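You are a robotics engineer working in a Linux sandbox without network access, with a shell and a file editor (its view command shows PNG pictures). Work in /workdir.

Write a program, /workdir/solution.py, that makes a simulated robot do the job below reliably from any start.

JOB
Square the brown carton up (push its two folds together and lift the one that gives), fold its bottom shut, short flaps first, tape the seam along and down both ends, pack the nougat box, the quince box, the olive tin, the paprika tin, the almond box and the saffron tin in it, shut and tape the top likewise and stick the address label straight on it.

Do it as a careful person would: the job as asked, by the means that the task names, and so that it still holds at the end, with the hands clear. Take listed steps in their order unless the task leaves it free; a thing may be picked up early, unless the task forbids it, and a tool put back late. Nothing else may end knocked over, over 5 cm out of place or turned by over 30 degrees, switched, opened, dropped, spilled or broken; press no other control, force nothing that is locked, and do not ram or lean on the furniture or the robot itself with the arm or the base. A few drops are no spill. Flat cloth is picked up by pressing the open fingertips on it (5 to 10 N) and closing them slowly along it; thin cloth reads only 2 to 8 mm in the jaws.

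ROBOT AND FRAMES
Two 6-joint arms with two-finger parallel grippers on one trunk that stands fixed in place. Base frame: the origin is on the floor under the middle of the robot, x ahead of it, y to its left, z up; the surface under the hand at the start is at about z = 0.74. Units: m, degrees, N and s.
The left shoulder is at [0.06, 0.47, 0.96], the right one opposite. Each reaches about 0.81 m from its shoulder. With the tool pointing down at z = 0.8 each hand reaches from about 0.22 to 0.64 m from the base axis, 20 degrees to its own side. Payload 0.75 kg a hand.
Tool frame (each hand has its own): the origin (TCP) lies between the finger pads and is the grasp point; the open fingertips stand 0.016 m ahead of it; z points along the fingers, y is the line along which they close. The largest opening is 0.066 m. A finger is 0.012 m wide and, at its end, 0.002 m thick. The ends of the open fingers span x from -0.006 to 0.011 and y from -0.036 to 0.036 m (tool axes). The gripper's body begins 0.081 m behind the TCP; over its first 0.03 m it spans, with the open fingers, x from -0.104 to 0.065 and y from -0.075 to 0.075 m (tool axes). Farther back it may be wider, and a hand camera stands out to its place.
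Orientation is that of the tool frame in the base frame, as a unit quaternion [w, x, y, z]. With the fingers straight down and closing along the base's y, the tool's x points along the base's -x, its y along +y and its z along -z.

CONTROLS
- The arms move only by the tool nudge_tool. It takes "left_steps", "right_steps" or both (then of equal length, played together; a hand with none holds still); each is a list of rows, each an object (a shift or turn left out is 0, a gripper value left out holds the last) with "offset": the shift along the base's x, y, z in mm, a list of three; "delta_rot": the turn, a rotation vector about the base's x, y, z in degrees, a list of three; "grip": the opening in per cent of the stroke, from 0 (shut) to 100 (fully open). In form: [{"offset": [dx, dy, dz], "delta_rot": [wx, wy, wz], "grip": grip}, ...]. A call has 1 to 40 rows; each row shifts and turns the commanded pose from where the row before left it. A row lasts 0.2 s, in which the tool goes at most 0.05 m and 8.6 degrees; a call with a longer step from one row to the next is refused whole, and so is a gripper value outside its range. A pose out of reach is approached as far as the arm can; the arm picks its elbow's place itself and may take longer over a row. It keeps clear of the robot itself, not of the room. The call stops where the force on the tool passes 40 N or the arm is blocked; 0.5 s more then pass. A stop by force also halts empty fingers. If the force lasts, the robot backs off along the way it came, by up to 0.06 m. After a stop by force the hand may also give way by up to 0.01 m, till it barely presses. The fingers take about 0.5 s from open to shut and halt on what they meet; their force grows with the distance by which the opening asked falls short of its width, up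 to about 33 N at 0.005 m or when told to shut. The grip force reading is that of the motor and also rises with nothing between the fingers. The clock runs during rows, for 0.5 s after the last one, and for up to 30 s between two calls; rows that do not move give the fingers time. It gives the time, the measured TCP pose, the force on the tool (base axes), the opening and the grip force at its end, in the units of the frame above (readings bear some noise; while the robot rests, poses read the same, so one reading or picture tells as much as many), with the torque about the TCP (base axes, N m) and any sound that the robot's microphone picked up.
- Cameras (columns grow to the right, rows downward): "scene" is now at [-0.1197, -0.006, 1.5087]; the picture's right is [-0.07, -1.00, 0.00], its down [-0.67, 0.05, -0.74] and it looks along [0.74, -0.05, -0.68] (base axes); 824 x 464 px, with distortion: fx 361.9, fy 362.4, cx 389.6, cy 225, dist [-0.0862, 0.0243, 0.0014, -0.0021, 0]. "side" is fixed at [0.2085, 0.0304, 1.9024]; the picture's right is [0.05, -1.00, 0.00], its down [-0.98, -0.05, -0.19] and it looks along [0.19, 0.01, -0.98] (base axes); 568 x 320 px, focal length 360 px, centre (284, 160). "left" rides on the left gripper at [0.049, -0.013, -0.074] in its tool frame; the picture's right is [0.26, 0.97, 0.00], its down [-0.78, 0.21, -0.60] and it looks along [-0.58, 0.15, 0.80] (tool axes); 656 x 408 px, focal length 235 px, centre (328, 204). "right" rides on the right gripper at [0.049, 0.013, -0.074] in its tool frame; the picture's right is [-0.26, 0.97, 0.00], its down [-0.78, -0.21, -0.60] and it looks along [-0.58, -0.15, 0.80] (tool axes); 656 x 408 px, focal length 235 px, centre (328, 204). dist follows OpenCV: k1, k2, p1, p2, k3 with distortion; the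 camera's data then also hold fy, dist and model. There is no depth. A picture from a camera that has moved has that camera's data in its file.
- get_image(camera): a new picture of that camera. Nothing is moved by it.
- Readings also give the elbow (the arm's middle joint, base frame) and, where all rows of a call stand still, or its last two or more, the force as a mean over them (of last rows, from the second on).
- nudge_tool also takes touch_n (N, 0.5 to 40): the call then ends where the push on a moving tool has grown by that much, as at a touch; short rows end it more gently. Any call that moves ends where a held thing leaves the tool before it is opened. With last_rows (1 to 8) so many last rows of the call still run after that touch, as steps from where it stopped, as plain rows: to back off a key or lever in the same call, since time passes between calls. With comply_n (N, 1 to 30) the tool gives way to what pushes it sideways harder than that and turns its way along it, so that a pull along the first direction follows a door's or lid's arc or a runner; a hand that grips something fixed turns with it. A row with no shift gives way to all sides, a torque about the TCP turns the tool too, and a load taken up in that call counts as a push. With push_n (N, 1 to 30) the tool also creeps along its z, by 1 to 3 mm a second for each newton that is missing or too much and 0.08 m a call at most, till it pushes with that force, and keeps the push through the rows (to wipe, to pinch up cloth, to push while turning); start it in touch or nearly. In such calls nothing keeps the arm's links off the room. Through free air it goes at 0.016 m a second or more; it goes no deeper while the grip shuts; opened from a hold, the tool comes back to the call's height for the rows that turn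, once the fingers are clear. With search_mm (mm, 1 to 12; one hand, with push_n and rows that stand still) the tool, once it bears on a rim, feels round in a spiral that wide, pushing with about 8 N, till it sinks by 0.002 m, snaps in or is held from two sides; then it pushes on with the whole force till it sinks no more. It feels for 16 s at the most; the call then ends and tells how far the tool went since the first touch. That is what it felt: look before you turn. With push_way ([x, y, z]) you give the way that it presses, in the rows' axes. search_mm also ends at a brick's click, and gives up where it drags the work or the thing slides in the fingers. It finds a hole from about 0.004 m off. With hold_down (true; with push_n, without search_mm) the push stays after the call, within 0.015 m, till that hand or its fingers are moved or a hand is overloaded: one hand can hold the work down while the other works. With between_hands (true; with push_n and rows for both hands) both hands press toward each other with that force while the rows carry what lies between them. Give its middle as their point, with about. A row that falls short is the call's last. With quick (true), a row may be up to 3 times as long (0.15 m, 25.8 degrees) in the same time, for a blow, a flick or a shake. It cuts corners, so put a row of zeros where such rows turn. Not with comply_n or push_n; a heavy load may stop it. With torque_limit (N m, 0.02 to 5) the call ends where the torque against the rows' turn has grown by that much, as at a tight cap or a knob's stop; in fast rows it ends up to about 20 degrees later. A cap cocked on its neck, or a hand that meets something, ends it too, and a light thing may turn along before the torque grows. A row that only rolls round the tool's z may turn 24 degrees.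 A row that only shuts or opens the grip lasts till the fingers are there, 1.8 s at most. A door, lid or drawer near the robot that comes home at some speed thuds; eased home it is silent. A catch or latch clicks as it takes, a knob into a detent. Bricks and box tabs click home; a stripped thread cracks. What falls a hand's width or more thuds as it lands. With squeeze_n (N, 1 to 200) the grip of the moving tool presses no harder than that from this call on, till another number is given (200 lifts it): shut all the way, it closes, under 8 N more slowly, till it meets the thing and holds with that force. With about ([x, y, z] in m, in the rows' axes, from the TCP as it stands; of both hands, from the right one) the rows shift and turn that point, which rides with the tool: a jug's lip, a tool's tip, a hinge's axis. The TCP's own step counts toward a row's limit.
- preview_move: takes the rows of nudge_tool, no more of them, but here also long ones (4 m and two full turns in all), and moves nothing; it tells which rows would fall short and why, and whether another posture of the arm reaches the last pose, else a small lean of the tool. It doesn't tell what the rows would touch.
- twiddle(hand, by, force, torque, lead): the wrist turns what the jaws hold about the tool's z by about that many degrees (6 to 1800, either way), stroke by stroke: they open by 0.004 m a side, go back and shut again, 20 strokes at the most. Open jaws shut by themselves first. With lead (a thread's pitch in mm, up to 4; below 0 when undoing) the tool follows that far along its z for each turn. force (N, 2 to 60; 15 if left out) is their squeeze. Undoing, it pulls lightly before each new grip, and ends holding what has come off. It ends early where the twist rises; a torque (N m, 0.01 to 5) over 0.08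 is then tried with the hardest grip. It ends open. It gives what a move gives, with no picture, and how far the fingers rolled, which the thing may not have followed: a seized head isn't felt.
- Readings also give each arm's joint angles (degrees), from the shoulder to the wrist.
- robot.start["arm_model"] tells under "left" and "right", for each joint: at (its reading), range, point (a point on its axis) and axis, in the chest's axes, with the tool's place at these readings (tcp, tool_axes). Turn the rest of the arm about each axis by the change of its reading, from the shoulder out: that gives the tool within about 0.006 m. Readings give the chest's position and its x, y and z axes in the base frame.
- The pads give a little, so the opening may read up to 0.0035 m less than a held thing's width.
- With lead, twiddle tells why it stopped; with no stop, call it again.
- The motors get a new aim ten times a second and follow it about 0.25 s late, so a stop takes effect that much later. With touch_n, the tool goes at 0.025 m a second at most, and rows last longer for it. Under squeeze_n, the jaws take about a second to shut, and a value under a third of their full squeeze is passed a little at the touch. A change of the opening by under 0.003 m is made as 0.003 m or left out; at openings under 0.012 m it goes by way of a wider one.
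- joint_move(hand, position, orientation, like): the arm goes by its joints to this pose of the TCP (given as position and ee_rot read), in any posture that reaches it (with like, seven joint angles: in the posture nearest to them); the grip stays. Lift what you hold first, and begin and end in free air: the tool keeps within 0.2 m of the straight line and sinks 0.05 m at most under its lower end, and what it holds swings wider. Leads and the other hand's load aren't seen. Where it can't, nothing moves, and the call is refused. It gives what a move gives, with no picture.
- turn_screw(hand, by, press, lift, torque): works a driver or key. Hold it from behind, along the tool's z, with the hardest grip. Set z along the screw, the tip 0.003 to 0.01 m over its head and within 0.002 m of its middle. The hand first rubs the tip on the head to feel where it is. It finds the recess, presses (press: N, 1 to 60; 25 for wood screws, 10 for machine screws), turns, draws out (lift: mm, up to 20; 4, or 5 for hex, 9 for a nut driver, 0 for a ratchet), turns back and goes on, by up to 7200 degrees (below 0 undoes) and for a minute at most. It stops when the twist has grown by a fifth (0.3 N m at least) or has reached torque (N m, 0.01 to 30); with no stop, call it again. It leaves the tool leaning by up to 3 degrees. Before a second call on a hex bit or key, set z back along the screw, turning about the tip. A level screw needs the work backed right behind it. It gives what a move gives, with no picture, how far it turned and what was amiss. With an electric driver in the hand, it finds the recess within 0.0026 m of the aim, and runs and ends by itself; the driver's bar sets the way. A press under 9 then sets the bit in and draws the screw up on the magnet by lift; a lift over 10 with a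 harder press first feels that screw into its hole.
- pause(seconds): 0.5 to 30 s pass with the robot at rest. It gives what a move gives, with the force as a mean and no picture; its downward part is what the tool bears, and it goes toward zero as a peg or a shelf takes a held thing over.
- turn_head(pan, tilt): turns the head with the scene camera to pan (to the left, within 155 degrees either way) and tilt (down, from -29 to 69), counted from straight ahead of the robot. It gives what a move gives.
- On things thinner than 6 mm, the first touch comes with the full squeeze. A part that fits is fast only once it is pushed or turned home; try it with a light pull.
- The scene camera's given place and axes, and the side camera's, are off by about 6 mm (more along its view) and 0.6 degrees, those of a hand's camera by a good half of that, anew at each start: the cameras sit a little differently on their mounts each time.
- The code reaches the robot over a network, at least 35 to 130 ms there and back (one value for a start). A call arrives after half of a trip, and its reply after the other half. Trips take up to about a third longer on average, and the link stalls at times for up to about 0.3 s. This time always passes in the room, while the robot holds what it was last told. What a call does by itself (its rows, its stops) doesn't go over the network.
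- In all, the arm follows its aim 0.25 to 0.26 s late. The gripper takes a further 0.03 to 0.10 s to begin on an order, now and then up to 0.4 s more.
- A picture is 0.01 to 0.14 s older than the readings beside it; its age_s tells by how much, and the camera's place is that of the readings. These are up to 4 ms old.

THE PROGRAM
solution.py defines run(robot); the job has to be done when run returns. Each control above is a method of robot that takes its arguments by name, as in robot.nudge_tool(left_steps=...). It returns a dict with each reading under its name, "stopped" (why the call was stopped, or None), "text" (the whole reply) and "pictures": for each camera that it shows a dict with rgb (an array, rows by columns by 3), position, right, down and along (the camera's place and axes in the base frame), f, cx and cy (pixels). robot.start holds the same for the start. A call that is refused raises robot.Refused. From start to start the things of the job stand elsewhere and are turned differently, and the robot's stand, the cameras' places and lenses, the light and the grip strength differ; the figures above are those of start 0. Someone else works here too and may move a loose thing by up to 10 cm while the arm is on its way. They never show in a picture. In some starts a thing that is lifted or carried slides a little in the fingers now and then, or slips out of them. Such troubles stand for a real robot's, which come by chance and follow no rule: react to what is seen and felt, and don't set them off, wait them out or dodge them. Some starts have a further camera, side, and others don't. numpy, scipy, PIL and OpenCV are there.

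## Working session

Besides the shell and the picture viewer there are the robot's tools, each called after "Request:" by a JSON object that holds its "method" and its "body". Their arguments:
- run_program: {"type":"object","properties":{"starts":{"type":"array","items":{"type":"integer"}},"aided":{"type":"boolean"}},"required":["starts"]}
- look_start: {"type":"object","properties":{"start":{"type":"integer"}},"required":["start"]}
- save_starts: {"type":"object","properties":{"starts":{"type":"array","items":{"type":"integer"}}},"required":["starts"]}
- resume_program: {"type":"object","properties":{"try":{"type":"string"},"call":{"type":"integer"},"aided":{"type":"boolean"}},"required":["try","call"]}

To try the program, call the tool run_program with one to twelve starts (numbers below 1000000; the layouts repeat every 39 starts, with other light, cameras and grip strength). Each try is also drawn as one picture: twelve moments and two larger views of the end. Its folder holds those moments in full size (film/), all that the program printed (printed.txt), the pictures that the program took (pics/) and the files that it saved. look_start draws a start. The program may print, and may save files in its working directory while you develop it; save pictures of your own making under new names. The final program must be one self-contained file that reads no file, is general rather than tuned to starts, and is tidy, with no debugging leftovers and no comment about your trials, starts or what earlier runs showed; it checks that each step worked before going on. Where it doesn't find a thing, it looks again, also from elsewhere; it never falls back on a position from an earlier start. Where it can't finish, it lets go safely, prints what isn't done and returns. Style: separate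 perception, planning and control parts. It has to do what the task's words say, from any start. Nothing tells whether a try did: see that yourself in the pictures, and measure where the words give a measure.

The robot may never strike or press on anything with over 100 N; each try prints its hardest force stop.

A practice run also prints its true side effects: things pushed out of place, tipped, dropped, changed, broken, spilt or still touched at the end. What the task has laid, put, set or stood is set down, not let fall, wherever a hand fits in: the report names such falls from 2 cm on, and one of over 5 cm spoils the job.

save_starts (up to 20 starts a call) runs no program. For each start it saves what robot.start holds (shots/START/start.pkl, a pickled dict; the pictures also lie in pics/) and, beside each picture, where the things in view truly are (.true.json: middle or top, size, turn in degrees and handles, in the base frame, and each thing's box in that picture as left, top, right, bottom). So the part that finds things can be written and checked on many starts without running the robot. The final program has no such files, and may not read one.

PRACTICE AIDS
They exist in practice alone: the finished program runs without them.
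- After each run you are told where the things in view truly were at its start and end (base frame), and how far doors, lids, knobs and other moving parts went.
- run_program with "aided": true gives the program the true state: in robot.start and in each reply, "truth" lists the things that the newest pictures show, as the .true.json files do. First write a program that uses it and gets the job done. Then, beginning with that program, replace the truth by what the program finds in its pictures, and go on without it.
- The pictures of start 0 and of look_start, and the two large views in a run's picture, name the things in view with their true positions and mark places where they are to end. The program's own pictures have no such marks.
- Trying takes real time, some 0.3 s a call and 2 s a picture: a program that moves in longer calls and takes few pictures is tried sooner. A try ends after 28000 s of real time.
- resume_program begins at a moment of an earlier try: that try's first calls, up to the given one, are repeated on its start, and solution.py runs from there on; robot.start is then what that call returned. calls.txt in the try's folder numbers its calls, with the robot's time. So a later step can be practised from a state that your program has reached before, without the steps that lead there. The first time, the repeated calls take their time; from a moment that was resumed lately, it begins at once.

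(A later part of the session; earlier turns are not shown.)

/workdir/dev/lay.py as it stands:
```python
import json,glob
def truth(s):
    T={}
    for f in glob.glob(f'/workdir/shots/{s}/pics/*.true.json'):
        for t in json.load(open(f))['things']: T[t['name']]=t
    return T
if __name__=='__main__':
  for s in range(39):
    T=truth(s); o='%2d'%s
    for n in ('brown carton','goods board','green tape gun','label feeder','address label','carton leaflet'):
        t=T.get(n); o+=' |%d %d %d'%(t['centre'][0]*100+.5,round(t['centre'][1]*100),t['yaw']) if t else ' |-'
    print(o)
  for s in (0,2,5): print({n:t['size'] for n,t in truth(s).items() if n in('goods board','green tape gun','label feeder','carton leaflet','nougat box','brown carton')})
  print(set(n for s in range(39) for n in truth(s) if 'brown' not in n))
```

```bash
cd /workdir && cat src/e_plan.py | sed -n 300,600p
```

```text
        back = clear - R[:, 2] * 0.035
        strokes.append(led_in(stroke, back + Z * 0.03, back, clear))
    return strokes


def on_lid(carton, back, aside, skew, tilt):
    """The left tool's pose with its fingertips on the shut flaps, so far toward the near end and to the left."""
    R = frame(leaning(carton.u * sind(skew) - carton.w * cosd(skew), tilt), x=-Z)
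    return at_edge(carton.top - carton.u * back + carton.w * aside, R, FRONT_EDGE)


def flap_arc(carton, angle):
    """From a place on the shut left flap to where that is with the flap at this angle."""
    return 0.0526 * (carton.w * (1 - sind(angle)) + Z * cosd(angle))


def spanning(carton):
    """The left hand folds its flap shut again and holds both down, a finger on each."""
    pose = on_lid(carton, 0.072, 0, 35, 42)
    return ([stop(pose + flap_arc(carton, 35) + Z * 0.02), stop(pose + flap_arc(carton, 38))]
            + [stop(pose + flap_arc(carton, a), -(Z * sind(a) + carton.w * cosd(a)) * (a - 45) / 7.5) for a in range(50, 91, 10)]
            + [stop(pose, -Z * 15), stop(pose, carton.u * 3 - Z * 18)])


def pinning(carton):
    """The left hand holds the carton down beside the tape's way."""
    pose = on_lid(carton, 0.04, 0.053, 25, 45)
    return [stop(pose + Z * 0.012), stop(pose + Z * 0.004), stop(pose, -Z * 3), stop(pose, -Z * 15)]


def turning_over(carton, goal):
    """The open left hand rolls the carton about the shut right one, which is its other pivot."""
    start, end = carton.middle + Z * 0.002, goal.middle - Z * 0.006
    keys = ([(0, start[2], 4)] * 2 + [(0, 0.89, 4)]
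            + [(a, np.interp(a, (0, 25, 90, 180), (0.905, 0.918, 0.91, 0.85)), np.interp(a, (110, 180), (4, 10)))
               for a in range(0, 181, 10)] + [(180, 0.81, 13)] + [(180, end[2], 13)] * 2)
    strokes = {h: [] for h in HANDS}
    for i, (angle, height, tilt) in enumerate(keys):
        c = part_way(carton, goal, angle / 180)
        middle, force = vec(*c.middle[:2], height), c.w * (8 if 0 < i < len(keys) - 1 else 0)
        left = frame(-c.w, y=rot(c.w, 186 + angle) @ c.u) @ rot_y(tilt)
        strokes["left"].append(stop(at_edge(middle + c.w * 0.073, left, BACK_EDGE), -force))
        strokes["right"].append(stop(at_edge(middle - c.w * 0.073 - Z * 0.009, frame(c.w, x=-Z) @ rot_y(35), BACK_EDGE), force))
    for hand, side in zip(HANDS, (1, -1)):
        last, out = strokes[hand][-1][0], goal.w * side
        strokes[hand] = (led_in(strokes[hand], carton.w * side * 0.035 + Z * 0.01, carton.w * side * 0.012)
                         + [stop(last + out * 0.015), stop(last + out * 0.025 + Z * 0.05), stop(last + out * 0.04 + Z * 0.15)])
    return strokes


# ======================================================================================
# Planning: the strokes with the tape gun, the goods and the label
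# ======================================================================================

GUN_GRIP = Pose(vec(-0.179, 0.0325, -0.004), rot_y(-42) @ DOWN)
GUN_WEIGHT, GUN_MIDDLE = 2.8, vec(-0.12, 0.049, 0)
GUN_SAG = 0.007  # how much lower it hangs than the joints tell


def gun_stop(gun, grip, force=0 * Z):
    """The stop that has the gun at this pose, carried, and exerting this force with its roller."""
    tool = gun @ grip
    return tool, wrench(Z * GUN_WEIGHT, gun @ GUN_MIDDLE - tool.p) + wrench(force, gun.p - tool.p)


def fetching_gun(gun, grip):
    """The gun is gripped at stop 2; backward, this puts it down."""
    tool = gun @ grip
    return [stop(tool - tool.R[:, 2] * 0.06 + Z * 0.03), stop(tool - tool.R[:, 2] * 0.035), stop(tool)] + [
        gun_stop(gun + Z * height, grip) for height in (0.003, 0.02, 0.1)]


NEAR_DEPTHS = (20, 31, 42, 53, 62)

# The roller's middle along the seam and above the lid; the way it is led into an end and its push
# on the lid; the gun's pitch, and its slew, which keeps the side plate off the far edge.
TAPING = {
    "over the far end": [(-0.135, 0.03, 0, 0, 62, 5)],
    "behind the far end": [(-0.139, 0, 0, 0, 68, 8), (-0.136, -0.04, 0, 0, 75, 10)],
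    "onto the far end": [(-0.125, -0.04, 1, 0, 75, 10)],
    "up the far end": [(-0.125, -0.024, 1, 0, 73, 9), (-0.123, -0.004, 1, 0, 70, 5), (-0.12, 0.011, 1, 0, 68, 2),
                       (-0.112, 0.017, 0.8, 0, 67, 1), (-0.103, 0.016, 0.5, 0, 66, 0), (-0.092, 0.01, 0, 4.5, 66, 0)],
    "to the left hand": [(-0.04, 0.01, 0, 4.5, 66, 0)],
    "past the middle": [(0.035, 0.01, 0, 4.5, 56, 0)],
    "to the near edge": [(0.09, 0.01, 0, 4, 44, 0)],
    "round the near edge": [(0.11, 0.01, 0, 3.5, 40, 0), (0.121, 0.007, 0, 2, 38, 0), (0.127, -0.002, 0, 1, 37, 0),
                            (0.128, -0.019, 0, 0, 35, 0)],
    **{("near end", depth): [(0.121, -depth / 1000, -1, 0, 35, 0)] for depth in NEAR_DEPTHS},
    "off": [(0.135, -0.05, 0, 0, 38, 0), (0.142, -0.02, 0, 0, 42, 0), (0.135, 0.06, 0, 0, 48, 0)],
}


def taping(carton, grip, *legs, lead=0):
    """The gun is drawn toward the robot, handle first; at the ends it is led into the wall by lead."""
    way, stroke = -carton.u, []
    for along, above, into, down, pitch, slew in (row for leg in legs for row in TAPING[leg]):
        nose, up = -way * cosd(pitch) - Z * sind(pitch), Z * cosd(pitch) - way * sind(pitch)
        gun = Pose(carton.top + way * (along + into * lead) + Z * above, rot_z(-slew) @ np.column_stack([nose, up, cross(nose, up)]))
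        stroke.append(gun_stop(gun, grip, (0.25 * way - Z) * down))
    return stroke


STOWAGE = {  # along and across the carton, above the table; where along its length it is gripped
    "nougat box": (0.055, -0.004, 0.008, 0), "quince box": (0, -0.028, 0.004, 0.012),
    "olive tin": (-0.056, 0.022, 0.008, -0.012), "paprika tin": (0, 0.037, 0.004, -0.01),
    "almond box": (0, -0.028, 0.038, 0.008), "saffron tin": (0, 0.035, 0.044, -0.004),
}


def goods_grip(name, half):
    return at_tips(vec(STOWAGE[name][3], 0, half[2] - 0.014), frame(leaning(-X, 12), x=X))


def goods_load(name, half):
    """Balls round one of the goods in the hand."""
    return np.array([[*(goods_grip(name, half).inverse() @ (X * side * (half[0] - half[1]))), norm(half[1:])] for side in (-1, 1)])


def picking(name, box):
    """Ways to take one of the goods; the hand looks from the first stop."""
    tools = [box.pose @ Pose(0 * Z, rot_z(turn)) @ goods_grip(name, box.half) for turn in (0, 180)]
    return [[stop(tool + Z * z) for z in (0.085, 0.028, 0, 0.03, 0.09)] for tool in tools]


def stowed(name, half, carton):
    along, across, floor, _ = STOWAGE[name]
    middle = carton.middle * (1, 1, 0) + carton.u * along + carton.w * across + Z * (TABLE + floor + half[2])
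    return Box(Pose(middle, rot_z(carton.yaw + 90)), half)


def stowing(name, half, carton):
    """Goods at the ends go in leaning, so that the hand clears the short flaps; they are let go at stop 3."""
    along, grip, place = STOWAGE[name][0], goods_grip(name, half), stowed(name, half, carton).pose
    tilt = 17 * np.sign(along)
    rise = 0.004 + half[2] * (cosd(tilt) - 1) + half[1] * abs(sind(tilt))
    down = (place.turned(rot(carton.w, -tilt), place.p) + Z * rise) @ grip
    over = (place - carton.u * along * 0.9 + Z * (rise + 0.035)) @ grip
    top = over + Z * (0.96 - over.p[2])
    return [stop(p) for p in (top, over, down + Z * 0.012, down, down + Z * 0.02, over + Z * 0.02, top)]


def peeling(label):
    """Ways to pinch the label's free end and peel it off; it is pinched at stop 2."""
    way, strokes = label.pose.R[:, 0], []
    for pitch, side in itertools.product((35, 45, 55), (1, -1)):
        tool = at_tips(label.pose.p - way * 0.033, frame(leaning(way, 90 - pitch), y=side * Z))
        strokes.append([stop(tool + way * ahead + Z * up) for ahead, up in
                        ((-0.03, 0.04), (-0.03, 0.002), (0, 0), (0.023, 0.057), (0.023, 0.12))])
    return strokes


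LABEL_ASIDE = -0.034


def laying(carton, side):
    """The label is laid along the seam, its hanging end first; the fingers draw out after stop 5."""
    middle, R = carton.top + carton.w * LABEL_ASIDE, frame(leaning(carton.u, 65), y=side * Z)
    poses = [at_tips(middle + carton.u * (0.045 - 0.078 * cosd(a)) + Z * (0.078 * sind(a) + 0.003), R) for a in (30, 20, 10, 0)]
    return [stop(p) for p in (poses[0] + Z * 0.07, poses[0] + Z * 0.015, *poses,
                              poses[-1] - carton.u * 0.04 + Z * 0.004, poses[-1] - carton.u * 0.07 + Z * 0.08)]


def dabbing(carton, along):
    """The left fingertips press the label on, so far from its middle."""
    pose = on_lid(carton, -along, LABEL_ASIDE, 0, 35)
    return [stop(pose + Z * 0.04), stop(pose + Z * 0.008), stop(pose), stop(pose, -Z * 5), stop(pose + Z * 0.02)]


# ======================================================================================
# Planning: where to work
# ======================================================================================

def rehearse(room, hand, strokes, opening=0.03, flips=(False,), but=(), load=None):
    """The margin of the best of these strokes, the carton and the other arm aside."""
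    def gap_at(postures):
        balls = [arm_balls(hand, q, opening, load)[:-12] for q in postures]
        return room.gaps(np.concatenate(balls), ("carton", *but)).min()

    best = -99.0
    for stroke, flipped in itertools.product(strokes, flips):
        best = max(best, rate(hand, stroke, gap_at, flipped)[0])
        if best > 15:
            break
    return best


def carton_room(room, carton):
    """How many millimetres the carton keeps from the other things."""
    corners = np.array([part.corners() for part in carton.parts()])
    points = np.concatenate([corners, (corners + corners[:, ::-1][:, [3, 2, 1, 0, 7, 6, 5, 4]]) / 2]).reshape(-1, 3)
    return 1000 * room.gaps(np.c_[points, np.zeros(len(points))], ("carton", "table")).min()


def best_place(places, cost, margins, enough=12):
    """The place of least cost, where each of its margins that is not enough costs too."""
    best = (np.inf, None)
    for place in sorted(places, key=cost):
        total = cost(place)
        for margin in margins(place) if total < best[0] else ():
            total += max(enough - margin, 0) ** 2 / 12
            if total >= best[0]:
                break
        best = min(best, (total, place), key=lambda item: item[0])
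    return best[1]


def squaring_place(room, carton):
    """Where the flat carton is to lie so that both folds can be pushed."""
    def cost(c):
        shift = norm(c.middle - carton.middle) + abs(c.yaw - carton.yaw) / 400
        return (2 * (shift > 0) + 20 * shift + 0.25 * max(abs(c.yaw + 90) - 12, 0)
                + 100 * max(abs(c.middle[1]) - 0.05, 0) + 100 * max(abs(c.middle[0] - 0.4) - 0.025, 0))

    def margins(c):
        yield carton_room(room, c)
        pop, squeeze = popping(c), squeezing(c, [(a, 0, 0) for a in (45, 90, 135)])
        for hand in HANDS:
            yield rehearse(room, hand, [pop[hand][1:4] + squeeze[hand]], 0.066, but=("table",))
        if c is not carton:
            start = carton_room(room, carton)
            yield 12 + 2 * (min(carton_room(room, part_way(carton, c, part)) for part in (0.2, 0.4, 0.7)) - min(start, 4))

    grid = itertools.product(np.arange(0.36, 0.47, 0.02), np.arange(-0.14, 0.17, 0.02), range(-130, -49, 10))
    return best_place([carton] + [carton.moved(numbers) for numbers in grid], cost, margins)


def standing_place(room, carton):
    """Where the lying carton is to be stood, for its short bottom flaps to be folded."""
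    def cost(c):
        return 60 * abs(c.middle[1]) + 100 * abs(c.middle[0] - 0.39) + 0.2 * abs(c.yaw + 90) + 10 * norm(c.middle - carton.middle)

    def margins(c):
        yield carton_room(room, c) - 15
        yield rehearse(room, "right", [stroke[::3] for stroke in standing_up(carton, c)])
        for hand in HANDS:
            yield rehearse(room, hand, [overfolding(c, hand, short_side(c, hand))[::4]])

    grid = itertools.product((0.37, 0.39, 0.41), np.arange(-0.1, 0.15, 0.02), (-105, -90))
    return best_place([Carton(*numbers, carton.corner, ON_FLAPS) for numbers in grid], cost, margins)


GUN_LOAD = np.c_[GUN_GRIP.inverse() @ GUN_BALLS[:, :3], GUN_BALLS[:, 3]]


def taping_margins(room, c):
    yield carton_room(room, c) - 10
    yield rehearse(room, "left", [spanning(c)[::7] + pinning(c)[-1:]], 0.066)
    yield rehearse(room, "right", [taping(c, GUN_GRIP - X * GUN_SAG, *TAPING)], 0.018, but=("gun",), load=GUN_LOAD)
    for hand in HANDS:
        yield rehearse(room, hand, [stroke[::4] for stroke in closing(c, hand)])


def turning_margins(room, c, goal):
    for hand, stroke in turning_over(c, goal).items():
        yield rehearse(room, hand, [stroke[::5] + stroke[-4:-1]], 0.066 * (hand == "left"), (hand == "left",), ("table",))


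def packing_margins(room, c):
    yield from taping_margins(room, c.with_flaps({LEFT: -73, RIGHT: -73}))
    for hand in HANDS:
        yield rehearse(room, hand, [overfolding(c, hand, short_side(c, hand))[::4]], 0)
        yield rehearse(room, hand, [splaying(c, hand)[::5]])
    for name in ("nougat box", "olive tin"):
        yield rehearse(room, "left", [stowing(name, np.array(GOODS[name][0]) / 2, c)[:4]], 0.05)
    yield rehearse(room, "right", [laying(c, side)[::2] for side in (1, -1)], 0.008, (True, False))


def stations(stance):
    grid = itertools.product(np.arange(0.355, 0.45, 0.015), np.arange(-0.135, 0.1, 0.015), (22, 28, 33, 39, 46))
    return [Carton(*numbers, 90, stance) for numbers in grid]


def station_cost(c):
    return 60 * norm(c.middle[:2] - (0.385, -0.03)) + 0.15 * abs(c.yaw - 32)


def bottom_station(room):
    return best_place(stations(ON_FLAPS), station_cost, lambda c: taping_margins(room, c))


def top_station(room, carton):
    """Where the carton is to come down when it is turned over."""
    return best_place(stations(UPRIGHT), station_cost,
                      lambda c: itertools.chain(turning_margins(room, carton, c), packing_margins(room, c)))
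```

```bash
cd /workdir && cat src/f_ctrl.py; cat dev/harness.py; cat tmp/f1.py tmp/f4.py
```

```text
# ======================================================================================
# Control: soft arms with friction, aimed so that they come to rest where wanted
# ======================================================================================

FRICTION_BAND = vec(0.27, 0.28, 0.33, 0.17, 0.17, 0.39)
COMPLIANCE = vec(0.8, 0.26, 0.27, 1.0, 0.45, 3.0)  # degrees per N m
ROWS_PER_CALL = 40
WRIST_BEND = 12
NO_PUSH = np.zeros(6)


class Arm:
    """What is known of one arm: its readings, their zero errors, and what it was last told."""

    def __init__(self, hand, reply):
        self.hand = hand
        self.zero = np.zeros(6)
        self.read(reply)
        self.resync()

    def read(self, reply):
        h = self.hand
        coarse = np.delete(np.array(reply[h + "_joint angles"], float), 2)
        fine = inverse(h, told_tool(h, reply), coarse)
        self.q = fine if fine is not None and np.abs(fine - coarse).max() < 0.15 else coarse
        self.force = np.array(reply[h + "_ft_force"], float)
        self.torque = np.array(reply[h + "_ft_torque"], float)
        self.opening = reply[h + "_gripper_width"]

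    def resync(self):
        """Takes the arm's present place for the one that is wanted."""
        self.wanted = self.q.copy()
        self.way = np.zeros(6)
        self.aim = self.q - self.sag(self.q)
        self.push, self.extra = NO_PUSH, np.zeros(6)
        self.doubt = 1.0

    @property
    def pose(self):
        return forward(self.hand, self.q + self.zero)

    @property
    def goal(self):
        return forward(self.hand, self.wanted + self.zero)

    @property
    def shortfall(self):
        return self.goal.p - self.pose.p

    @property
    def twist(self):
        """The torque about the tool's z, which has little friction in it."""
        return self.torque @ self.pose.R[:, 2]

    @property
    def blocked(self):
        """Whether the tool feels more than friction explains."""
        return norm(self.force + self.push[:3]) > 11

    def sag(self, q):
        """How far the arm's weight bends each joint."""
        tool, elbow, wrist, axes = arm_chain(self.hand, q)
        middle = wrist + 0.1 * tool.R[:, 2]
        shoulder = SHOULDER[self.hand]

        def lever(joint, origin, point):
            return cross(axes[joint], point - origin)[2]

        return -vec(0, 1.9 * lever(1, shoulder, elbow) + 1.7 * lever(1, shoulder, middle),
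                    2.0 * lever(2, elbow, middle), 5.3 * lever(3, wrist, middle), 3.0 * lever(4, wrist, middle), 0)

    def give(self, q, push):
        """How far each joint yields while the tool exerts this force and torque."""
        tool, elbow, wrist, axes = arm_chain(self.hand, q)
        origins = (SHOULDER[self.hand], SHOULDER[self.hand], elbow, wrist, wrist, wrist)
        return COMPLIANCE * [axis @ (cross(tool.p - o, push[:3]) + push[3:]) for axis, o in zip(axes, origins)]

    def joints_along(self, poses):
        path, q = [], self.wanted + self.zero
        for pose in poses:
            q = inverse(self.hand, pose, q)
            if joint_margin(q) < -2:
                raise Failure(f"the {self.hand} arm does not reach {pose.p.round(3)}")
            path.append(q - self.zero)
        return path

    def row_to(self, q):
        """The row that brings the joints to q, ahead of them by their friction, sag and load."""
        q = np.clip(q, JOINT_RANGE[:, 0] + 1, JOINT_RANGE[:, 1] - 1)
        sag = self.sag(q)
        self.way = np.clip(self.way + (q - self.wanted) / 0.1, -1, 1)
        aim = q - sag + self.way * (FRICTION_BAND + 0.45 * np.abs(sag)) + self.give(q, self.push) + self.extra
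        aim = np.clip(aim, JOINT_RANGE[:, 0] - 1, JOINT_RANGE[:, 1] + 1)
        old, new = forward(self.hand, self.aim), forward(self.hand, aim)
        self.wanted, self.aim = q, aim
        return {"offset": ((new.p - old.p) * 1000).tolist(), "delta_rot": to_rotvec(new.R @ old.R.T).tolist()}

    def learn(self, gain):
        """In free air, what is left between wanted and read tells where the aim truly is."""
        if self.blocked:
            return
        self.aim = self.aim + max(gain, self.doubt) * np.clip(self.q - self.wanted, -3, 3)
        self.doubt *= 0.5


class Body:
    """Moves both arms through true poses."""

    def __init__(self, robot):
        self.robot = robot
        self.arms = {h: Arm(h, robot.start) for h in HANDS}
        self.left, self.right = self.arms["left"], self.arms["right"]
        self.reply = robot.start

    def take(self, reply):
        self.reply = reply
        for arm in self.arms.values():
            arm.read(reply)
        return reply

    def send(self, rows, **options):
        """Plays rows; False if a force or an obstacle stopped them."""
        count = len(next(iter(rows.values())))
        for first in range(0, count, ROWS_PER_CALL):
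            steps = {h + "_steps": r[first:first + ROWS_PER_CALL] for h, r in rows.items()}
            reply = self.take(self.robot.nudge_tool(**steps, **options))
            if reply["stopped"]:
                break
        return self.followed(reply, rows)

    def move(self, paths, push=None, step=0.032, turn=6.0, **options):
        """paths: for each hand a pose or a list of poses, passed in step with the other hand's.

        push: for each hand what the tool is to exert there (likewise one or a list); else it stays.
        """
        def listed(item):
            return item if isinstance(item, list) else [item]

        stops = {h: listed(p) for h, p in paths.items()}
        pushes = {h: [np.r_[f, 0, 0, 0][:6] for f in listed((push or {}).get(h, self.arms[h].push))] for h in paths}
        last = {h: (self.arms[h].goal, self.arms[h].push) for h in paths}
        poses, loads = {h: [] for h in paths}, {h: [] for h in paths}
        for i in range(max(map(len, [*stops.values(), *pushes.values()]))):
            ahead = {h: (stops[h][min(i, len(stops[h]) - 1)], pushes[h][min(i, len(pushes[h]) - 1)]) for h in paths}
            gaps = np.array([(*last[h][0].gap(ahead[h][0]), norm(ahead[h][1] - last[h][1])) for h in paths])
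            count = max(1, int(np.ceil((gaps / (step, turn, 4.0)).max() - 1e-6)))
            for h, part in itertools.product(paths, np.arange(1, count + 1) / count):
                poses[h].append(last[h][0].towards(ahead[h][0], part))
                loads[h].append(last[h][1] + (ahead[h][1] - last[h][1]) * part)
            last = ahead
        return self.play({h: self.arms[h].joints_along(poses[h]) for h in paths}, loads, **options)

    def play(self, joints, loads=None, grip=None, free=True, rest=0, **options):
        """free: the move ends in free air, so that what contact added to the aim is dropped."""
        rows = {h: [] for h in joints}
        for h, path in joints.items():
            arm = self.arms[h]
            for i, q in enumerate(path):
                arm.push = loads[h][i] if loads else arm.push
                arm.extra = arm.extra * (1 - free / min(3 - min(i, 2), len(path) - i))
                rows[h].append(arm.row_to(q))
            rows[h] += [{} for _ in range(rest)]
        rows = within_limits(rows)
        for h, opening in (grip or {}).items():
            rows[h][0]["grip"] = float(np.clip(opening / 0.066 * 100, 0, 100))
        done = self.send(rows, **options)
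        if done and free:
            for h in joints:
                self.arms[h].learn(0.35)
        return done

    def insist(self, *hands, gain=1.0, limit=2.0):
        """Against something springy: leads the aim further by what the joints still lack."""
        for h in hands:
            arm = self.arms[h]
            arm.extra = arm.extra + gain * np.clip(arm.wanted - arm.q, -limit, limit)
        return self.play({h: [self.arms[h].wanted] for h in hands}, free=False)

    def travel(self, routes, **options):
        """Goes by the joints through a list of true joint angles for each hand."""
        paths = {}
        for h, stops in routes.items():
            arm, paths[h] = self.arms[h], []
            start = arm.wanted
            for end in np.array(stops) - arm.zero:
                if start[4] * end[4] < 0:
                    middle = start + (end - start) * np.clip(start[4] / (start[4] - end[4]), 0.3, 0.7)
                    middle[4] = np.sign(start[4]) * WRIST_BEND
                    if not (self.play({h: paths[h] + joint_path(h, start, middle)}) and self.bend_over(h)):
                        return False
                    start, paths[h] = arm.wanted, []
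                start, paths[h] = end, paths[h] + joint_path(h, start, end)
        count = max(map(len, paths.values()))
        return self.play({h: path + path[-1:] * (count - len(path)) for h, path in paths.items()}, **options)

    def bend_over(self, hand):
        """Bends the wrist through straight to its other side, which rows cannot be trusted to do."""
        arm = self.arms[hand]
        arm.row_to(arm.wanted * vec(1, 1, 1, 1, -1, 1))
        aim = forward(hand, arm.aim)
        try:
            reply = self.robot.joint_move(hand=hand, position=aim.p.tolist(), like=np.insert(arm.aim, 2, 0).tolist(),
                                          orientation=np.roll(Rotation.from_matrix(aim.R).as_quat(), 1).tolist())
        except self.robot.Refused:
            arm.resync()
            return False
        return self.followed(self.take(reply), [hand])

    def followed(self, reply, hands):
        """Whether the arms did as told; if not, they go on from where they are."""
        astray = any(abs(self.arms[h].q[3] - self.arms[h].wanted[3]) > 60 for h in hands)
        if not (astray or reply["stopped"] or any("out of reach" in key for key in reply)):
            return True
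        for h, arm in self.arms.items():
            arm.doubt = 1.0
            if h in hands:
                arm.resync()
            elif norm(arm.force) < norm(arm.force + arm.push[:3]) - 3:  # the stop has taken this hand's push away too
                arm.aim = arm.q.copy()
                self.play({h: [arm.wanted]}, free=False)
        return False

    def settle(self, *hands, tolerance=0.0012, tries=3):
        """Takes out what friction has left of the last move."""
        for _ in range(tries):
            rows = {}
            for h in hands:
                arm = self.arms[h]
                if norm(arm.shortfall) > tolerance and not arm.blocked:
                    miss = arm.wanted - arm.q
                    arm.way = np.where(np.abs(miss) > 0.08, np.sign(miss), arm.way)
                    rows[h] = [arm.row_to(arm.wanted)]
            if not rows or not self.send(within_limits(rows)):
                return
            for h in rows:
                self.arms[h].learn(0.7)

    def grip(self, hand, opening, **options):
        self.send({hand: [{"grip": float(np.clip(opening / 0.066 * 100, 0, 100))}]}, **options)
        return self.arms[hand].opening


def within_limits(rows):
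    """Splits rows that are longer than the robot allows."""
    out = {h: [] for h in rows}
    for together in zip(*rows.values()):
        size = max(max(norm(r.get("offset", 0)) / 49, norm(r.get("delta_rot", 0)) / 8.4) for r in together)
        parts = max(1, int(np.ceil(size)))
        for h, row in zip(rows, together):
            out[h] += [{key: [x / parts for x in value] for key, value in row.items()} for _ in range(parts)]
    return out



# ---------------------------------------------------------------- development harness
import builtins, pickle, time, glob, copy, traceback, sys, os
np.set_printoptions(precision=1, suppress=True, linewidth=200)
def log(*a):
    with open('log.txt','a') as f: builtins.print(*a,file=f)
def mm(v): return (np.asarray(v)*1000).round().astype(int).tolist()
def _panels(th,fl):
    e=vec(cosd(th),0,sind(th)); n=vec(-sind(th),0,cosd(th)); A=vec(-.105,0,.0035); B=vec(.105,0,.0035)
    W={'front':((A+B)/2-Z*.002,Z,.049),'back':((A+B)/2+e*.14+Z*.002,-Z,.049),'left':(A+e*.07+n*.002,-n,.045),'right':(B+e*.07-n*.002,n,.045)}; o={}
    for k,(c,inw,h) in W.items():
        o['brown carton' if k=='front' else f'brown carton {k} wall']=c
        for s,nm in ((-1,'bottom'),(1,'top')):
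            nm=f'brown carton {k} {nm} flap'; a=fl.get(nm,0); o[nm]=c+s*Y*h+.035*(s*Y*cosd(a)+inw*sind(a))
    return o
_TH=[0]
def true_carton(T,like,off=0*Z):
    fl={n:t['now'] for n,t in T.items() if 'flap' in n}
    ths=[t['now'] if 'back' not in n else 180-t['now'] for n,t in T.items() if n.endswith('wall')]; th=_TH[0]=ths[0] if ths else _TH[0] or (180-like.corner if like.stance==UPRIGHT else like.corner); P=_panels(th,fl)
    ns=[n for n in P if n in T]
    if len(ns)<3: return None
    A=np.array([P[n] for n in ns]); B=np.array([T[n]['centre'] for n in ns]); R=Rotation.align_vectors(B-B.mean(0),A-A.mean(0))[0].as_matrix(); K=Pose(B.mean(0)-R@A.mean(0),R)
    m=K@(vec(0,0,.0035)+.07*vec(cosd(th),0,sind(th)))+off; yaw=atan2d(R[1,0],R[0,0])
    if abs(R[2,1])<.7: c=Carton(*m[:2],like.yaw+wrap(yaw-like.yaw),th,LYING,like.flaps*0); c.odd=abs(R[2,2])<.99; return c
    up=R[2,1]>0; end='top' if up else 'bottom'; order=('right','front','left','back') if up else ('right','back','left','front')
    c=Carton(*m[:2],yaw,180-th if up else th,UPRIGHT if up else ON_FLAPS,[fl.get(f'brown carton {k} {end} flap',np.nan) for k in order]).facing(like.yaw)
    c.seen=~np.isnan(c.flaps); c.flaps=np.where(c.seen,c.flaps,like.flaps); c.odd=abs(R[2,1])<.995 or abs(m[2]-c.middle[2])>.004; return c
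def true_gun(t,off=0*Z):
    from scipy.optimize import least_squares
    c=np.array(t['centre'])+off; d=np.array(t['handles'][0])+off-c; way=unit(d*(1,1,0)); p=atan2d(d[2],norm(d[:2]))+10.7
    nose,up=-way*cosd(p)-Z*sind(p),Z*cosd(p)-way*sind(p); R0=np.column_stack([nose,up,cross(nose,up)]) if t['tilt']>45 else rot_z(t['yaw'])
    def f(w):
        R=from_rotvec(w)@R0; return np.r_[(R@vec(-.093,-.0175,0)-d)/.0006,(np.degrees(np.arccos(np.clip(R[2,2],-1,1)))-t['tilt'])/.3,wrap(atan2d(R[1,0],R[0,0])-t['yaw'])/.3]
    R=from_rotvec(least_squares(f,np.zeros(3)+.01).x)@R0; return Pose(c-R@GUN_CENTRE,R)
def gs(g,c): d=g.p-c.top; return 'al %d sd %d up %d p %.0f roll %.0f yaw %.0f'%(*mm([-d@c.u,d@c.w,d[2]]),atan2d(-g.R[2,0],g.R[2,1]),np.degrees(np.arcsin(g.R[2,2])),np.degrees(np.arcsin(-g.R[:,2]@c.u)))
def grip_error(g,tool): e=(tool@GUN_GRIP.inverse()).inverse()@g; return 'shift %s turn %s'%(mm(e@GUN_GRIP.p-GUN_GRIP.p),to_rotvec(e.R).round())
def cs(c): return '%s %s y%.0f c%.1f %s'%(c.stance[:2],mm(c.middle[:2]),c.yaw,c.corner,c.flaps.round().astype(int).tolist() if c.stance!=LYING else '')+(' ODD' if getattr(c,'odd',0) else '')
def _flat(o):
    if isinstance(o,(Pose,Box,Carton,Arm,Room,Eyes)): return ('@',type(o).__name__,_flat(o.__dict__))
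    if isinstance(o,dict): return {k:_flat(v) for k,v in o.items()}
    if isinstance(o,list): return [_flat(v) for v in o]
    return copy.deepcopy(o)
def _unflat(o):
    if isinstance(o,tuple) and o and isinstance(o[0],str) and o[0]=='@': x=object.__new__(globals()[o[1]]); x.__dict__.update(_unflat(o[2])); return x
    if isinstance(o,dict): return {k:_unflat(v) for k,v in o.items()}
    if isinstance(o,list): return [_unflat(v) for v in o]
    return o
class Spy:
    def __init__(s,robot): s.r=robot; s.start=robot.start; s.Refused=robot.Refused; s.T={}; s.n=0; s.t=robot.start.get('time_s',0)
    def __getattr__(s,name):
        def call(**k):
            r=getattr(s.r,name)(**k); s.n+=1; s.t=r.get('time_s',s.t); s.last=r
            if name=='get_image': s.T={t['name']:t for t in r.get('truth') or []}
            odd=[k[:60] for k in r if 'reach' in k]
            if r.get('stopped') or odd or r.get('sound'): log('  !%d t%d'%(s.n,s.t),sys._getframe(1).f_code.co_name,(r.get('stopped') or '')[:75],*odd,r.get('sound') or '',r.get('left_ft_force'),r.get('right_ft_force'))
            return r
        return call
class DevJob(Job):
    def __init__(s,robot):
        if 'left_position' not in robot.start: robot.start=robot.pause(seconds=.5)
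        spy=Spy(robot); s.V=[]; s.snaps={}; s.off=0*Z; s.done=0
        if RESUME:
            C=[(_unflat(pickle.load(open(f'/workdir/runs/{r}/snaps.pkl','rb'))[n]),n) for r,n in (RESUME if isinstance(RESUME,list) else [RESUME])]; s.robot=spy; s.body=Body(spy)
            snap,spy.n=min(C,key=lambda c:abs(c[0].get('t',0)-spy.t)*.1*('t' in c[0])+sum(norm(c[0]['arms'][h].q-s.body.arms[h].q) for h in HANDS)); s.__dict__.update(snap)
            s.body.arms=s.arms; s.body.left,s.body.right=s.arms['left'],s.arms['right']; s.body.take(robot.start)
        else: Job.__init__(s,spy)
    def snap(s,name):
        s.t=s.robot.t
        s.snaps[s.robot.n]=_flat({k:v for k,v in s.__dict__.items() if k not in('robot','body','V','W','snaps')}); log('== %s call %d t%d'%(name,s.robot.n,s.robot.t))
    def look(s,name='scene',hiding=HANDS):
        v=Job.look(s,name,hiding); s.seen=s.robot.T; s.W=getattr(s,'W',[])[-3:]+[v]
        s.V.append(dict(name=name,n=s.robot.n,by=[sys._getframe(i).f_code.co_name for i in range(1,5)],pic=dict(v.picture,rgb=cv2.imencode('.png',v.picture['rgb'])[1]),T=s.robot.T,off=s.off,
            **_flat(dict(pose=v.pose,balls=np.concatenate([s.balls(h) for h in hiding]),tools={h:a.pose for h,a in s.arms.items()},carton=s.carton,gun=s.gun,label=s.label,goods=s.goods,grip=getattr(s,'grip',None)))))
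        return v
    def say(s,*hs): log('  t%d'%s.robot.t,sys._getframe(2).f_code.co_name,*[f"{h[0]}:{mm(s.arms[h].pose.p)} sh{mm(s.arms[h].shortfall)} F{s.arms[h].force.round().astype(int).tolist()} w{s.arms[h].opening*1000:.1f}" for h in hs])
    def work(s,strokes,*a,**k):
        ok=Job.work(s,strokes,*a,**k)
        if VERBOSE>2: s.say(*strokes)
        return ok
    def hold(s,t):
        Job.hold(s,t)
        if VERBOSE>1: s.say(*HANDS); s.look(); c=true_carton(s.seen,s.carton,s.off); log('  held',c and cs(c))
    def find_the_rest(s,view):
        t=[t for t in (true_carton(v['T'],s.carton) for v in s.V[-8:]) if t]; t=t and t[-1]
        if t: s.off=(s.carton.middle-t.middle)*(1,1,0); log('flat',cs(s.carton),'true',cs(t),'zero',s.eyes.zero('left'),s.eyes.zero('right'))
        Job.find_the_rest(s,view)
    def judge(s,old,what):
        t=true_carton(s.seen,s.carton.with_flaps(dict(enumerate(old.flaps))),s.off) if s.seen else None; c=s.carton
        if t is None: log('  %s %d ?'%(what,s.robot.n),cs(c)); return None
        bad=norm(t.middle-c.middle)>.005 or abs(t.yaw-c.yaw)>3 or abs(t.corner-c.corner)>3.5 or np.abs(t.flaps-c.flaps).max()>12
        if bad or VERBOSE or t.odd or norm(t.middle-old.middle)>.012: log('  %s %d'%(what,s.robot.n),cs(t),*(['!!VISION',cs(c)] if bad else ['d',mm((c.middle-t.middle)[:2]),'%.1f %.1f'%(c.yaw-t.yaw,c.corner-t.corner)]))
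        if bad and TRUTH: s.note_carton(t); return norm(t.middle-old.middle)
    def see_carton(s,*a,**k):
        old=s.carton; t0=time.process_time()
        try: r=Job.see_carton(s,*a,**k)
        except Failure:
            if not (TRUTH and s.seen): raise
            log('  !!LOST'); r=0
        s.V[-1]['args']=(a,k); r2=s.judge(old,sys._getframe(1).f_code.co_name)
        return r if r2 is None else r2
    def see_gun_in_hand(s,*a):
        try: Job.see_gun_in_hand(s,*a)
        finally:
            t=s.seen.get('green tape gun'); arm=s.arms['right']; g=arm.pose@s.grip.inverse(); t=t and true_gun(t,s.off)
            if VERBOSE>1 or t and norm(t.p-g.p)>.008 or sys.exc_info()[0]: log('   gun %d'%s.robot.n,gs(g,s.carton),'| true',t and gs(t,s.carton),t and grip_error(t,arm.pose),'w%.1f'%(arm.opening*1000),sys.exc_info()[1] or '')
    def roll(s,leg,lead=0,**k):
        Job.roll(s,leg,lead,**k)
        if VERBOSE>1 and lead: log('   ',leg,'lead %.1f t6 %.2f'%(lead*1000,s.arms['right'].twist),gs(s.arms['right'].pose@s.grip.inverse(),s.carton))
        if VERBOSE>2 and lead:
            s.look(); t=s.seen.get('green tape gun'); c=true_carton(s.seen,s.carton,s.off); log('      true',t and gs(true_gun(t,s.off),c or s.carton),c and cs(c))
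    def press_on(s,*a):
        if VERBOSE>1: log('    free t6 %.2f'%s.arms['right'].twist)
        return Job.press_on(s,*a)
    def is_taped(s):
        n=len(s.V); r=Job.is_taped(s); c=s.carton; W=s.W[-(len(s.V)-n):]
        log('  taped',r,'lid %.2f near %.2f'%(tape_on_lid(c,W[0]),tape_on_end(c,W[0],NEAR)),'far %.2f'%tape_on_end(c,W[1],FAR) if len(W)>1 else ''); return r
    def see_lying_carton(s): old=s.carton; Job.see_lying_carton(s); s.judge(old,'lying')
    def check(s,name,centre,yaw,period):
        t=getattr(s,'seen',{}).get(name)
        if not t: return None
        d=centre-t['centre']-s.off; a=wrap(yaw-t['yaw'],period); bad=norm(d[:2])>.007 or abs(a)>6
        if bad or VERBOSE and s.done: log('  %s %d'%(name,s.robot.n),'!!VISION' if bad else '',mm(d),round(a),'tilt',t['tilt'])
        return (np.array(t['centre'])+s.off,yaw-a) if bad and TRUTH else None
    def note_gun(s,g):
        if sys._getframe(1).f_code.co_name!='put_gun_down':
            t=s.check('green tape gun',g@GUN_CENTRE,yaw_of(g),360)
            if t: g=lying_gun((*t[0][:2],t[1]))
        Job.note_gun(s,g)
    def note_feeder(s,p):
        t=s.check('address label',p[0].pose.p,yaw_of(p[0].pose)-90,180); Job.note_feeder(s,feeder_parts((*t[0][:2],t[1]+90)) if t else p)
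    def note_goods(s,n,b):
        t=s.check(n,b.pose.p,yaw_of(b.pose),180); Job.note_goods(s,n,Box(Pose(t[0],rot_z(t[1])),b.half) if t else b)
def run(robot):
    job=DevJob(robot); t0=time.process_time()
    try:
        steps=job.steps()
        while job.done<min(len(steps),UNTIL):
            job.snap(steps[job.done][0]); steps[job.done][1](); job.done+=1
        job.snap('end')
    except Exception: log(traceback.format_exc(limit=-4).replace('^','').replace('~',''))
    finally:
        log('cpu %d'%(time.process_time()-t0)); pickle.dump(job.V,open('views.pkl','wb')); pickle.dump(job.snaps,open('snaps.pkl','wb'))
from vz import *
import os
D=[]
for run in sorted(os.listdir('runs')):
    if run<'075' or run[:3] in('080',) or not os.path.exists(f'runs/{run}/views.pkl'): continue
    for v in views(run):
        if v.get('args') and v['args'][0] and v['args'][0][0] and v['T']:
            by=v['by'][2]; c=v['carton']; fl=v['args'][0][0]
            guess=dict(enumerate(c.flaps))|({0:85,2:85} if by=='fold_short_flaps' else {1:45} if by=='<lambda>' and run[:3]!='085' and not(run=='086_start20' and v['n']>190) else {1:90} if by=='<lambda>' else {})
            t=true_carton(v['T'],c.with_flaps(guess),v['off']) 
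            if t is None or t.odd or abs(t.yaw-c.yaw)>20: t=c.with_flaps(guess); t.guess=1
            D.append((run,v,by,fl,t))
if __name__=='__main__':
    print(len(D),{b:sum(d[2]==b for d in D) for b in {d[2] for d in D}})
    ims=[];N=[]
    for run,v,by,fl,t in D:
        if (run,v['n']) in (('086_start3',342),('086_start17',383),('086_start17',223),('086_start14',99),('086_start20',182),('086_start20',116)):
            w=mkview(v); p=w.project(t.top); ims.append(draw(w,[],np.r_[p-(85,75),p+(85,75)],size=(400,353))); N.append(run[9:]+' %d'%v['n'])
    montage(ims,3,names=N)
from f1 import *
t0=time.time()
for run,v,by,fl,t in D[int(sys.argv[1])::2]:
    if run[:3]=='085' and v['n']>260 or run=='086_start20' and v['n']>300: continue
    e=v['carton']; e=e.with_flaps({1:90}) if by=='tape' else e
    c,b=find_carton(e,mkview(v),v['args'][0][1] if len(v['args'][0])>1 else .02,fl)
    bad=norm(t.middle-c.middle)>.005 or abs(t.yaw-c.yaw)>3 or abs(t.corner-c.corner)>3 or np.abs(t.flaps-c.flaps).max()>7
    if bad: print(run,v['n'],by[:6],cs(t),'|',cs(c),'%.2f'%b,'guess' if hasattr(t,'guess') else '')
print('time',time.time()-t0)
```

```bash
cd /workdir && export PYTHONPATH=dev:tmp:$PYTHONPATH OMP_NUM_THREADS=1 && cat dev/vz.py && python3 tmp/f1.py && (python3 tmp/f4.py 0 & python3 tmp/f4.py 1; wait)
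```

```text
"""offline helpers: from vz import *"""
import sys,glob,json,pickle,time
sys.path.insert(0,'/workdir/dev')
exec(''.join(open(f).read() for f in sorted(glob.glob('/workdir/src/[a-g]*.py'))))
from lay import truth
np.set_printoptions(precision=1,suppress=True,linewidth=200)
def mm(v): return (np.asarray(v)*1000).round().astype(int).tolist()
def load(f):
    p=json.load(open(f[:-4]+'.json')); p['rgb']=cv2.imread(f)[...,::-1]; return p
def draw(view,things,box=None,k=2,size=None,reach=0,tint=None):
    im=np.uint8(np.clip(view.rgb*215*(.6+.4*view.clear[...,None]),0,255))[...,::-1]; O=[Outline(p,view) for p in things]
    if box is None:
        uv=np.concatenate([o.uv for o in O]+[np.zeros((0,2))]); uv=uv if len(uv) else np.array([[0,0],[600,400.]]); c=(uv.min(0)+uv.max(0))/2; r=(uv.max(0)-uv.min(0))/2+8
        s=np.array(size or (2*r*k)); r=s/2*max(2*r/s); box=np.r_[c-r,c+r]
    box=np.array(box,float); k=size[0]/(box[2]-box[0]) if size else k; size=size or tuple(int(x) for x in (box[2:]-box[:2])*k)
    im=cv2.warpAffine(np.ascontiguousarray(im),np.array([[k,0,-k*box[0]],[0,k,-k*box[1]]]),size,flags=cv2.INTER_CUBIC)
    for o in O:
        for u,r in zip(o.uv,o.rim): cv2.circle(im,tuple(((u-box[:2])*k).round().astype(int).tolist()),1,(255,0,255) if r else (255,255,0),-1)
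    return im
def montage(ims,cols,out='/workdir/tmp/a.png',names=()):
    for im,n in zip(ims,names): cv2.putText(im,str(n),(3,14),0,.5,(0,0,255),1)
    ims=ims+[ims[0]*0]*(-len(ims)%cols); cv2.imwrite(out,np.vstack([np.hstack(ims[i:i+cols]) for i in range(0,len(ims),cols)]))
def shot(s,cam):
    st=pickle.load(open(f'/workdir/shots/{s}/start.pkl','rb')); v=View(cam,st['pictures'][cam])
    v.hide(np.concatenate([arm_balls(h,np.delete(st[h+'_joint angles'],2),.066) for h in HANDS])); return v
def survey(run):
    V,T,ml,mr=pickle.load(open(f'/workdir/runs/{run}/views.pkl','rb')); s=int(run.split('start')[1])
    E=Eyes(pickle.load(open(f'/workdir/shots/{s%39}/start.pkl','rb'))); E.mounts={'left':Pose(**ml),'right':Pose(**mr)}
    for v in V: v['pic']['rgb']=cv2.imdecode(v['pic']['rgb'],1)
    def mk(i): v=V[i]; return E.view(v['name'],v['pic'],v['q'],np.concatenate([arm_balls(h,v['q'][h]+E.zero(h),.066) for h in HANDS]))
    return E,V,T,mk
RUNS=['071_start%d'%s for s in (17,3,35,2,14)]
def free_sizes():
    i0=Outline.__init__
    def init(s,parts,*a,**k): i0(s,parts,*a,**k); s.h0=np.array([p.half for p in parts])+1e-9
    def misses(s,parts,pose=None):
        A,P,H=[np.array(x) for x in zip(*[(p.pose.R,p.pose.p,p.half+1e-9) for p in parts])]
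        return ((s.view.project(P[s.index]+np.einsum("nij,nj->ni",A[s.index],s.local*(H/s.h0)[s.index]),pose)-s.uv)*s.normal).sum(1)-s.offset
    Outline.__init__,Outline.misses=init,misses
def rooms():
    o={}
    for s,(th,n,g) in pickle.load(open('/workdir/tmp/rooms.pkl','rb')).items():
        r=Room(); r.things|={k:[Box(Pose(p,R),h) if t=='Box' else Cylinder(Pose(p,R),h[0],h[2]) for t,p,R,h in P] for k,P in th.items() if k not in('table','platform')}; o[s]=(r,Carton(*n,LYING),Pose(**g))
    return o
exec(open('/workdir/dev/harness.py').read().split('class Spy')[0].replace("def log(","def _log("))
def views(run):
    V=pickle.load(open(f'/workdir/runs/{run}/views.pkl','rb'))
    for v in V: v.update(_unflat({k:v[k] for k in('pose','tools','carton','gun','label','goods','grip')}))
    return V
def mkview(v):
    w=View(v['name'],dict(v['pic'],rgb=cv2.imdecode(v['pic']['rgb'],1))); w.pose=v['pose']; w.hide(v['balls']); return w
42 {'fold_short_flaps': 12, 'turn_over': 4, '<lambda>': 14, 'tape': 10, 'splay': 2}
085_start3 200 <lambd on [356, -70] y33 c87.7 [90, 90, 90, 90] | on [355, -70] y33 c88.1 [90, 83, 90, 89] 0.78 
086_start17 353 fold_s up [370, 1] y29 c91.3 [85, -71, 85, -74] | up [369, 1] y28 c91.1 [84, -68, 33, -76] 0.99 
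086_start17 383 fold_s up [370, 1] y29 c91.3 [85, -71, 85, -74] | up [368, 0] y28 c91.8 [83, -67, 35, -76] 0.97 
086_start20 194 <lambd on [358, -51] y34 c87.2 [90, 90, 90, 90] | on [356, -54] y32 c89.9 [90, 79, 90, 90] 0.77 
086_start20 266 <lambd on [357, -50] y34 c87.2 [90, 90, 90, 90] | on [351, -49] y35 c88.2 [90, 58, 90, 90] 0.72 
086_start3 342 fold_s up [370, -28] y27 c92.3 [85, -70, 85, -74] | up [368, -27] y28 c92.2 [84, -70, 38, -73] 0.98 guess
086_start3 372 fold_s up [369, -26] y27 c92.0 [85, -72, 85, -71] | up [368, -27] y27 c92.2 [85, -70, 38, -71] 0.99 guess
time 11.084480285644531
085_start3 185 tape on [356, -70] y33 c87.7 [90, 89, 90, 90] | on [356, -71] y32 c88.5 [90, 10, 90, 88] 0.75 
086_start17 187 tape on [360, -52] y34 c88.7 [90, 90, 90, 90] | on [359, -53] y33 c89.3 [90, 10, 90, 89] 0.73 
086_start17 223 splay up [371, 0] y29 c91.3 [3, -71, -3, -74] | up [369, 0] y28 c92.0 [2, -67, -4, -43] 0.90 
086_start17 368 fold_s up [370, 1] y29 c91.3 [85, -71, 85, -74] | up [368, 0] y28 c91.8 [84, -67, 35, -76] 0.99 
086_start20 182 tape on [358, -51] y34 c87.2 [90, 89, 90, 90] | on [354, -53] y34 c89.2 [90, 67, 90, 82] 0.85 
086_start20 256 tape on [357, -50] y34 c87.2 [90, 90, 90, 90] | on [354, -52] y34 c88.9 [90, 67, 90, 82] 0.90 
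086_start3 191 tape on [356, -56] y33 c88.0 [90, 90, 90, 90] | on [355, -58] y33 c88.9 [90, 10, 90, 85] 0.81 
086_start3 357 fold_s up [369, -26] y27 c92.0 [85, -72, 85, -71] | up [368, -27] y27 c92.1 [84, -71, 38, -71] 0.99 guess
time 14.884962558746338
```

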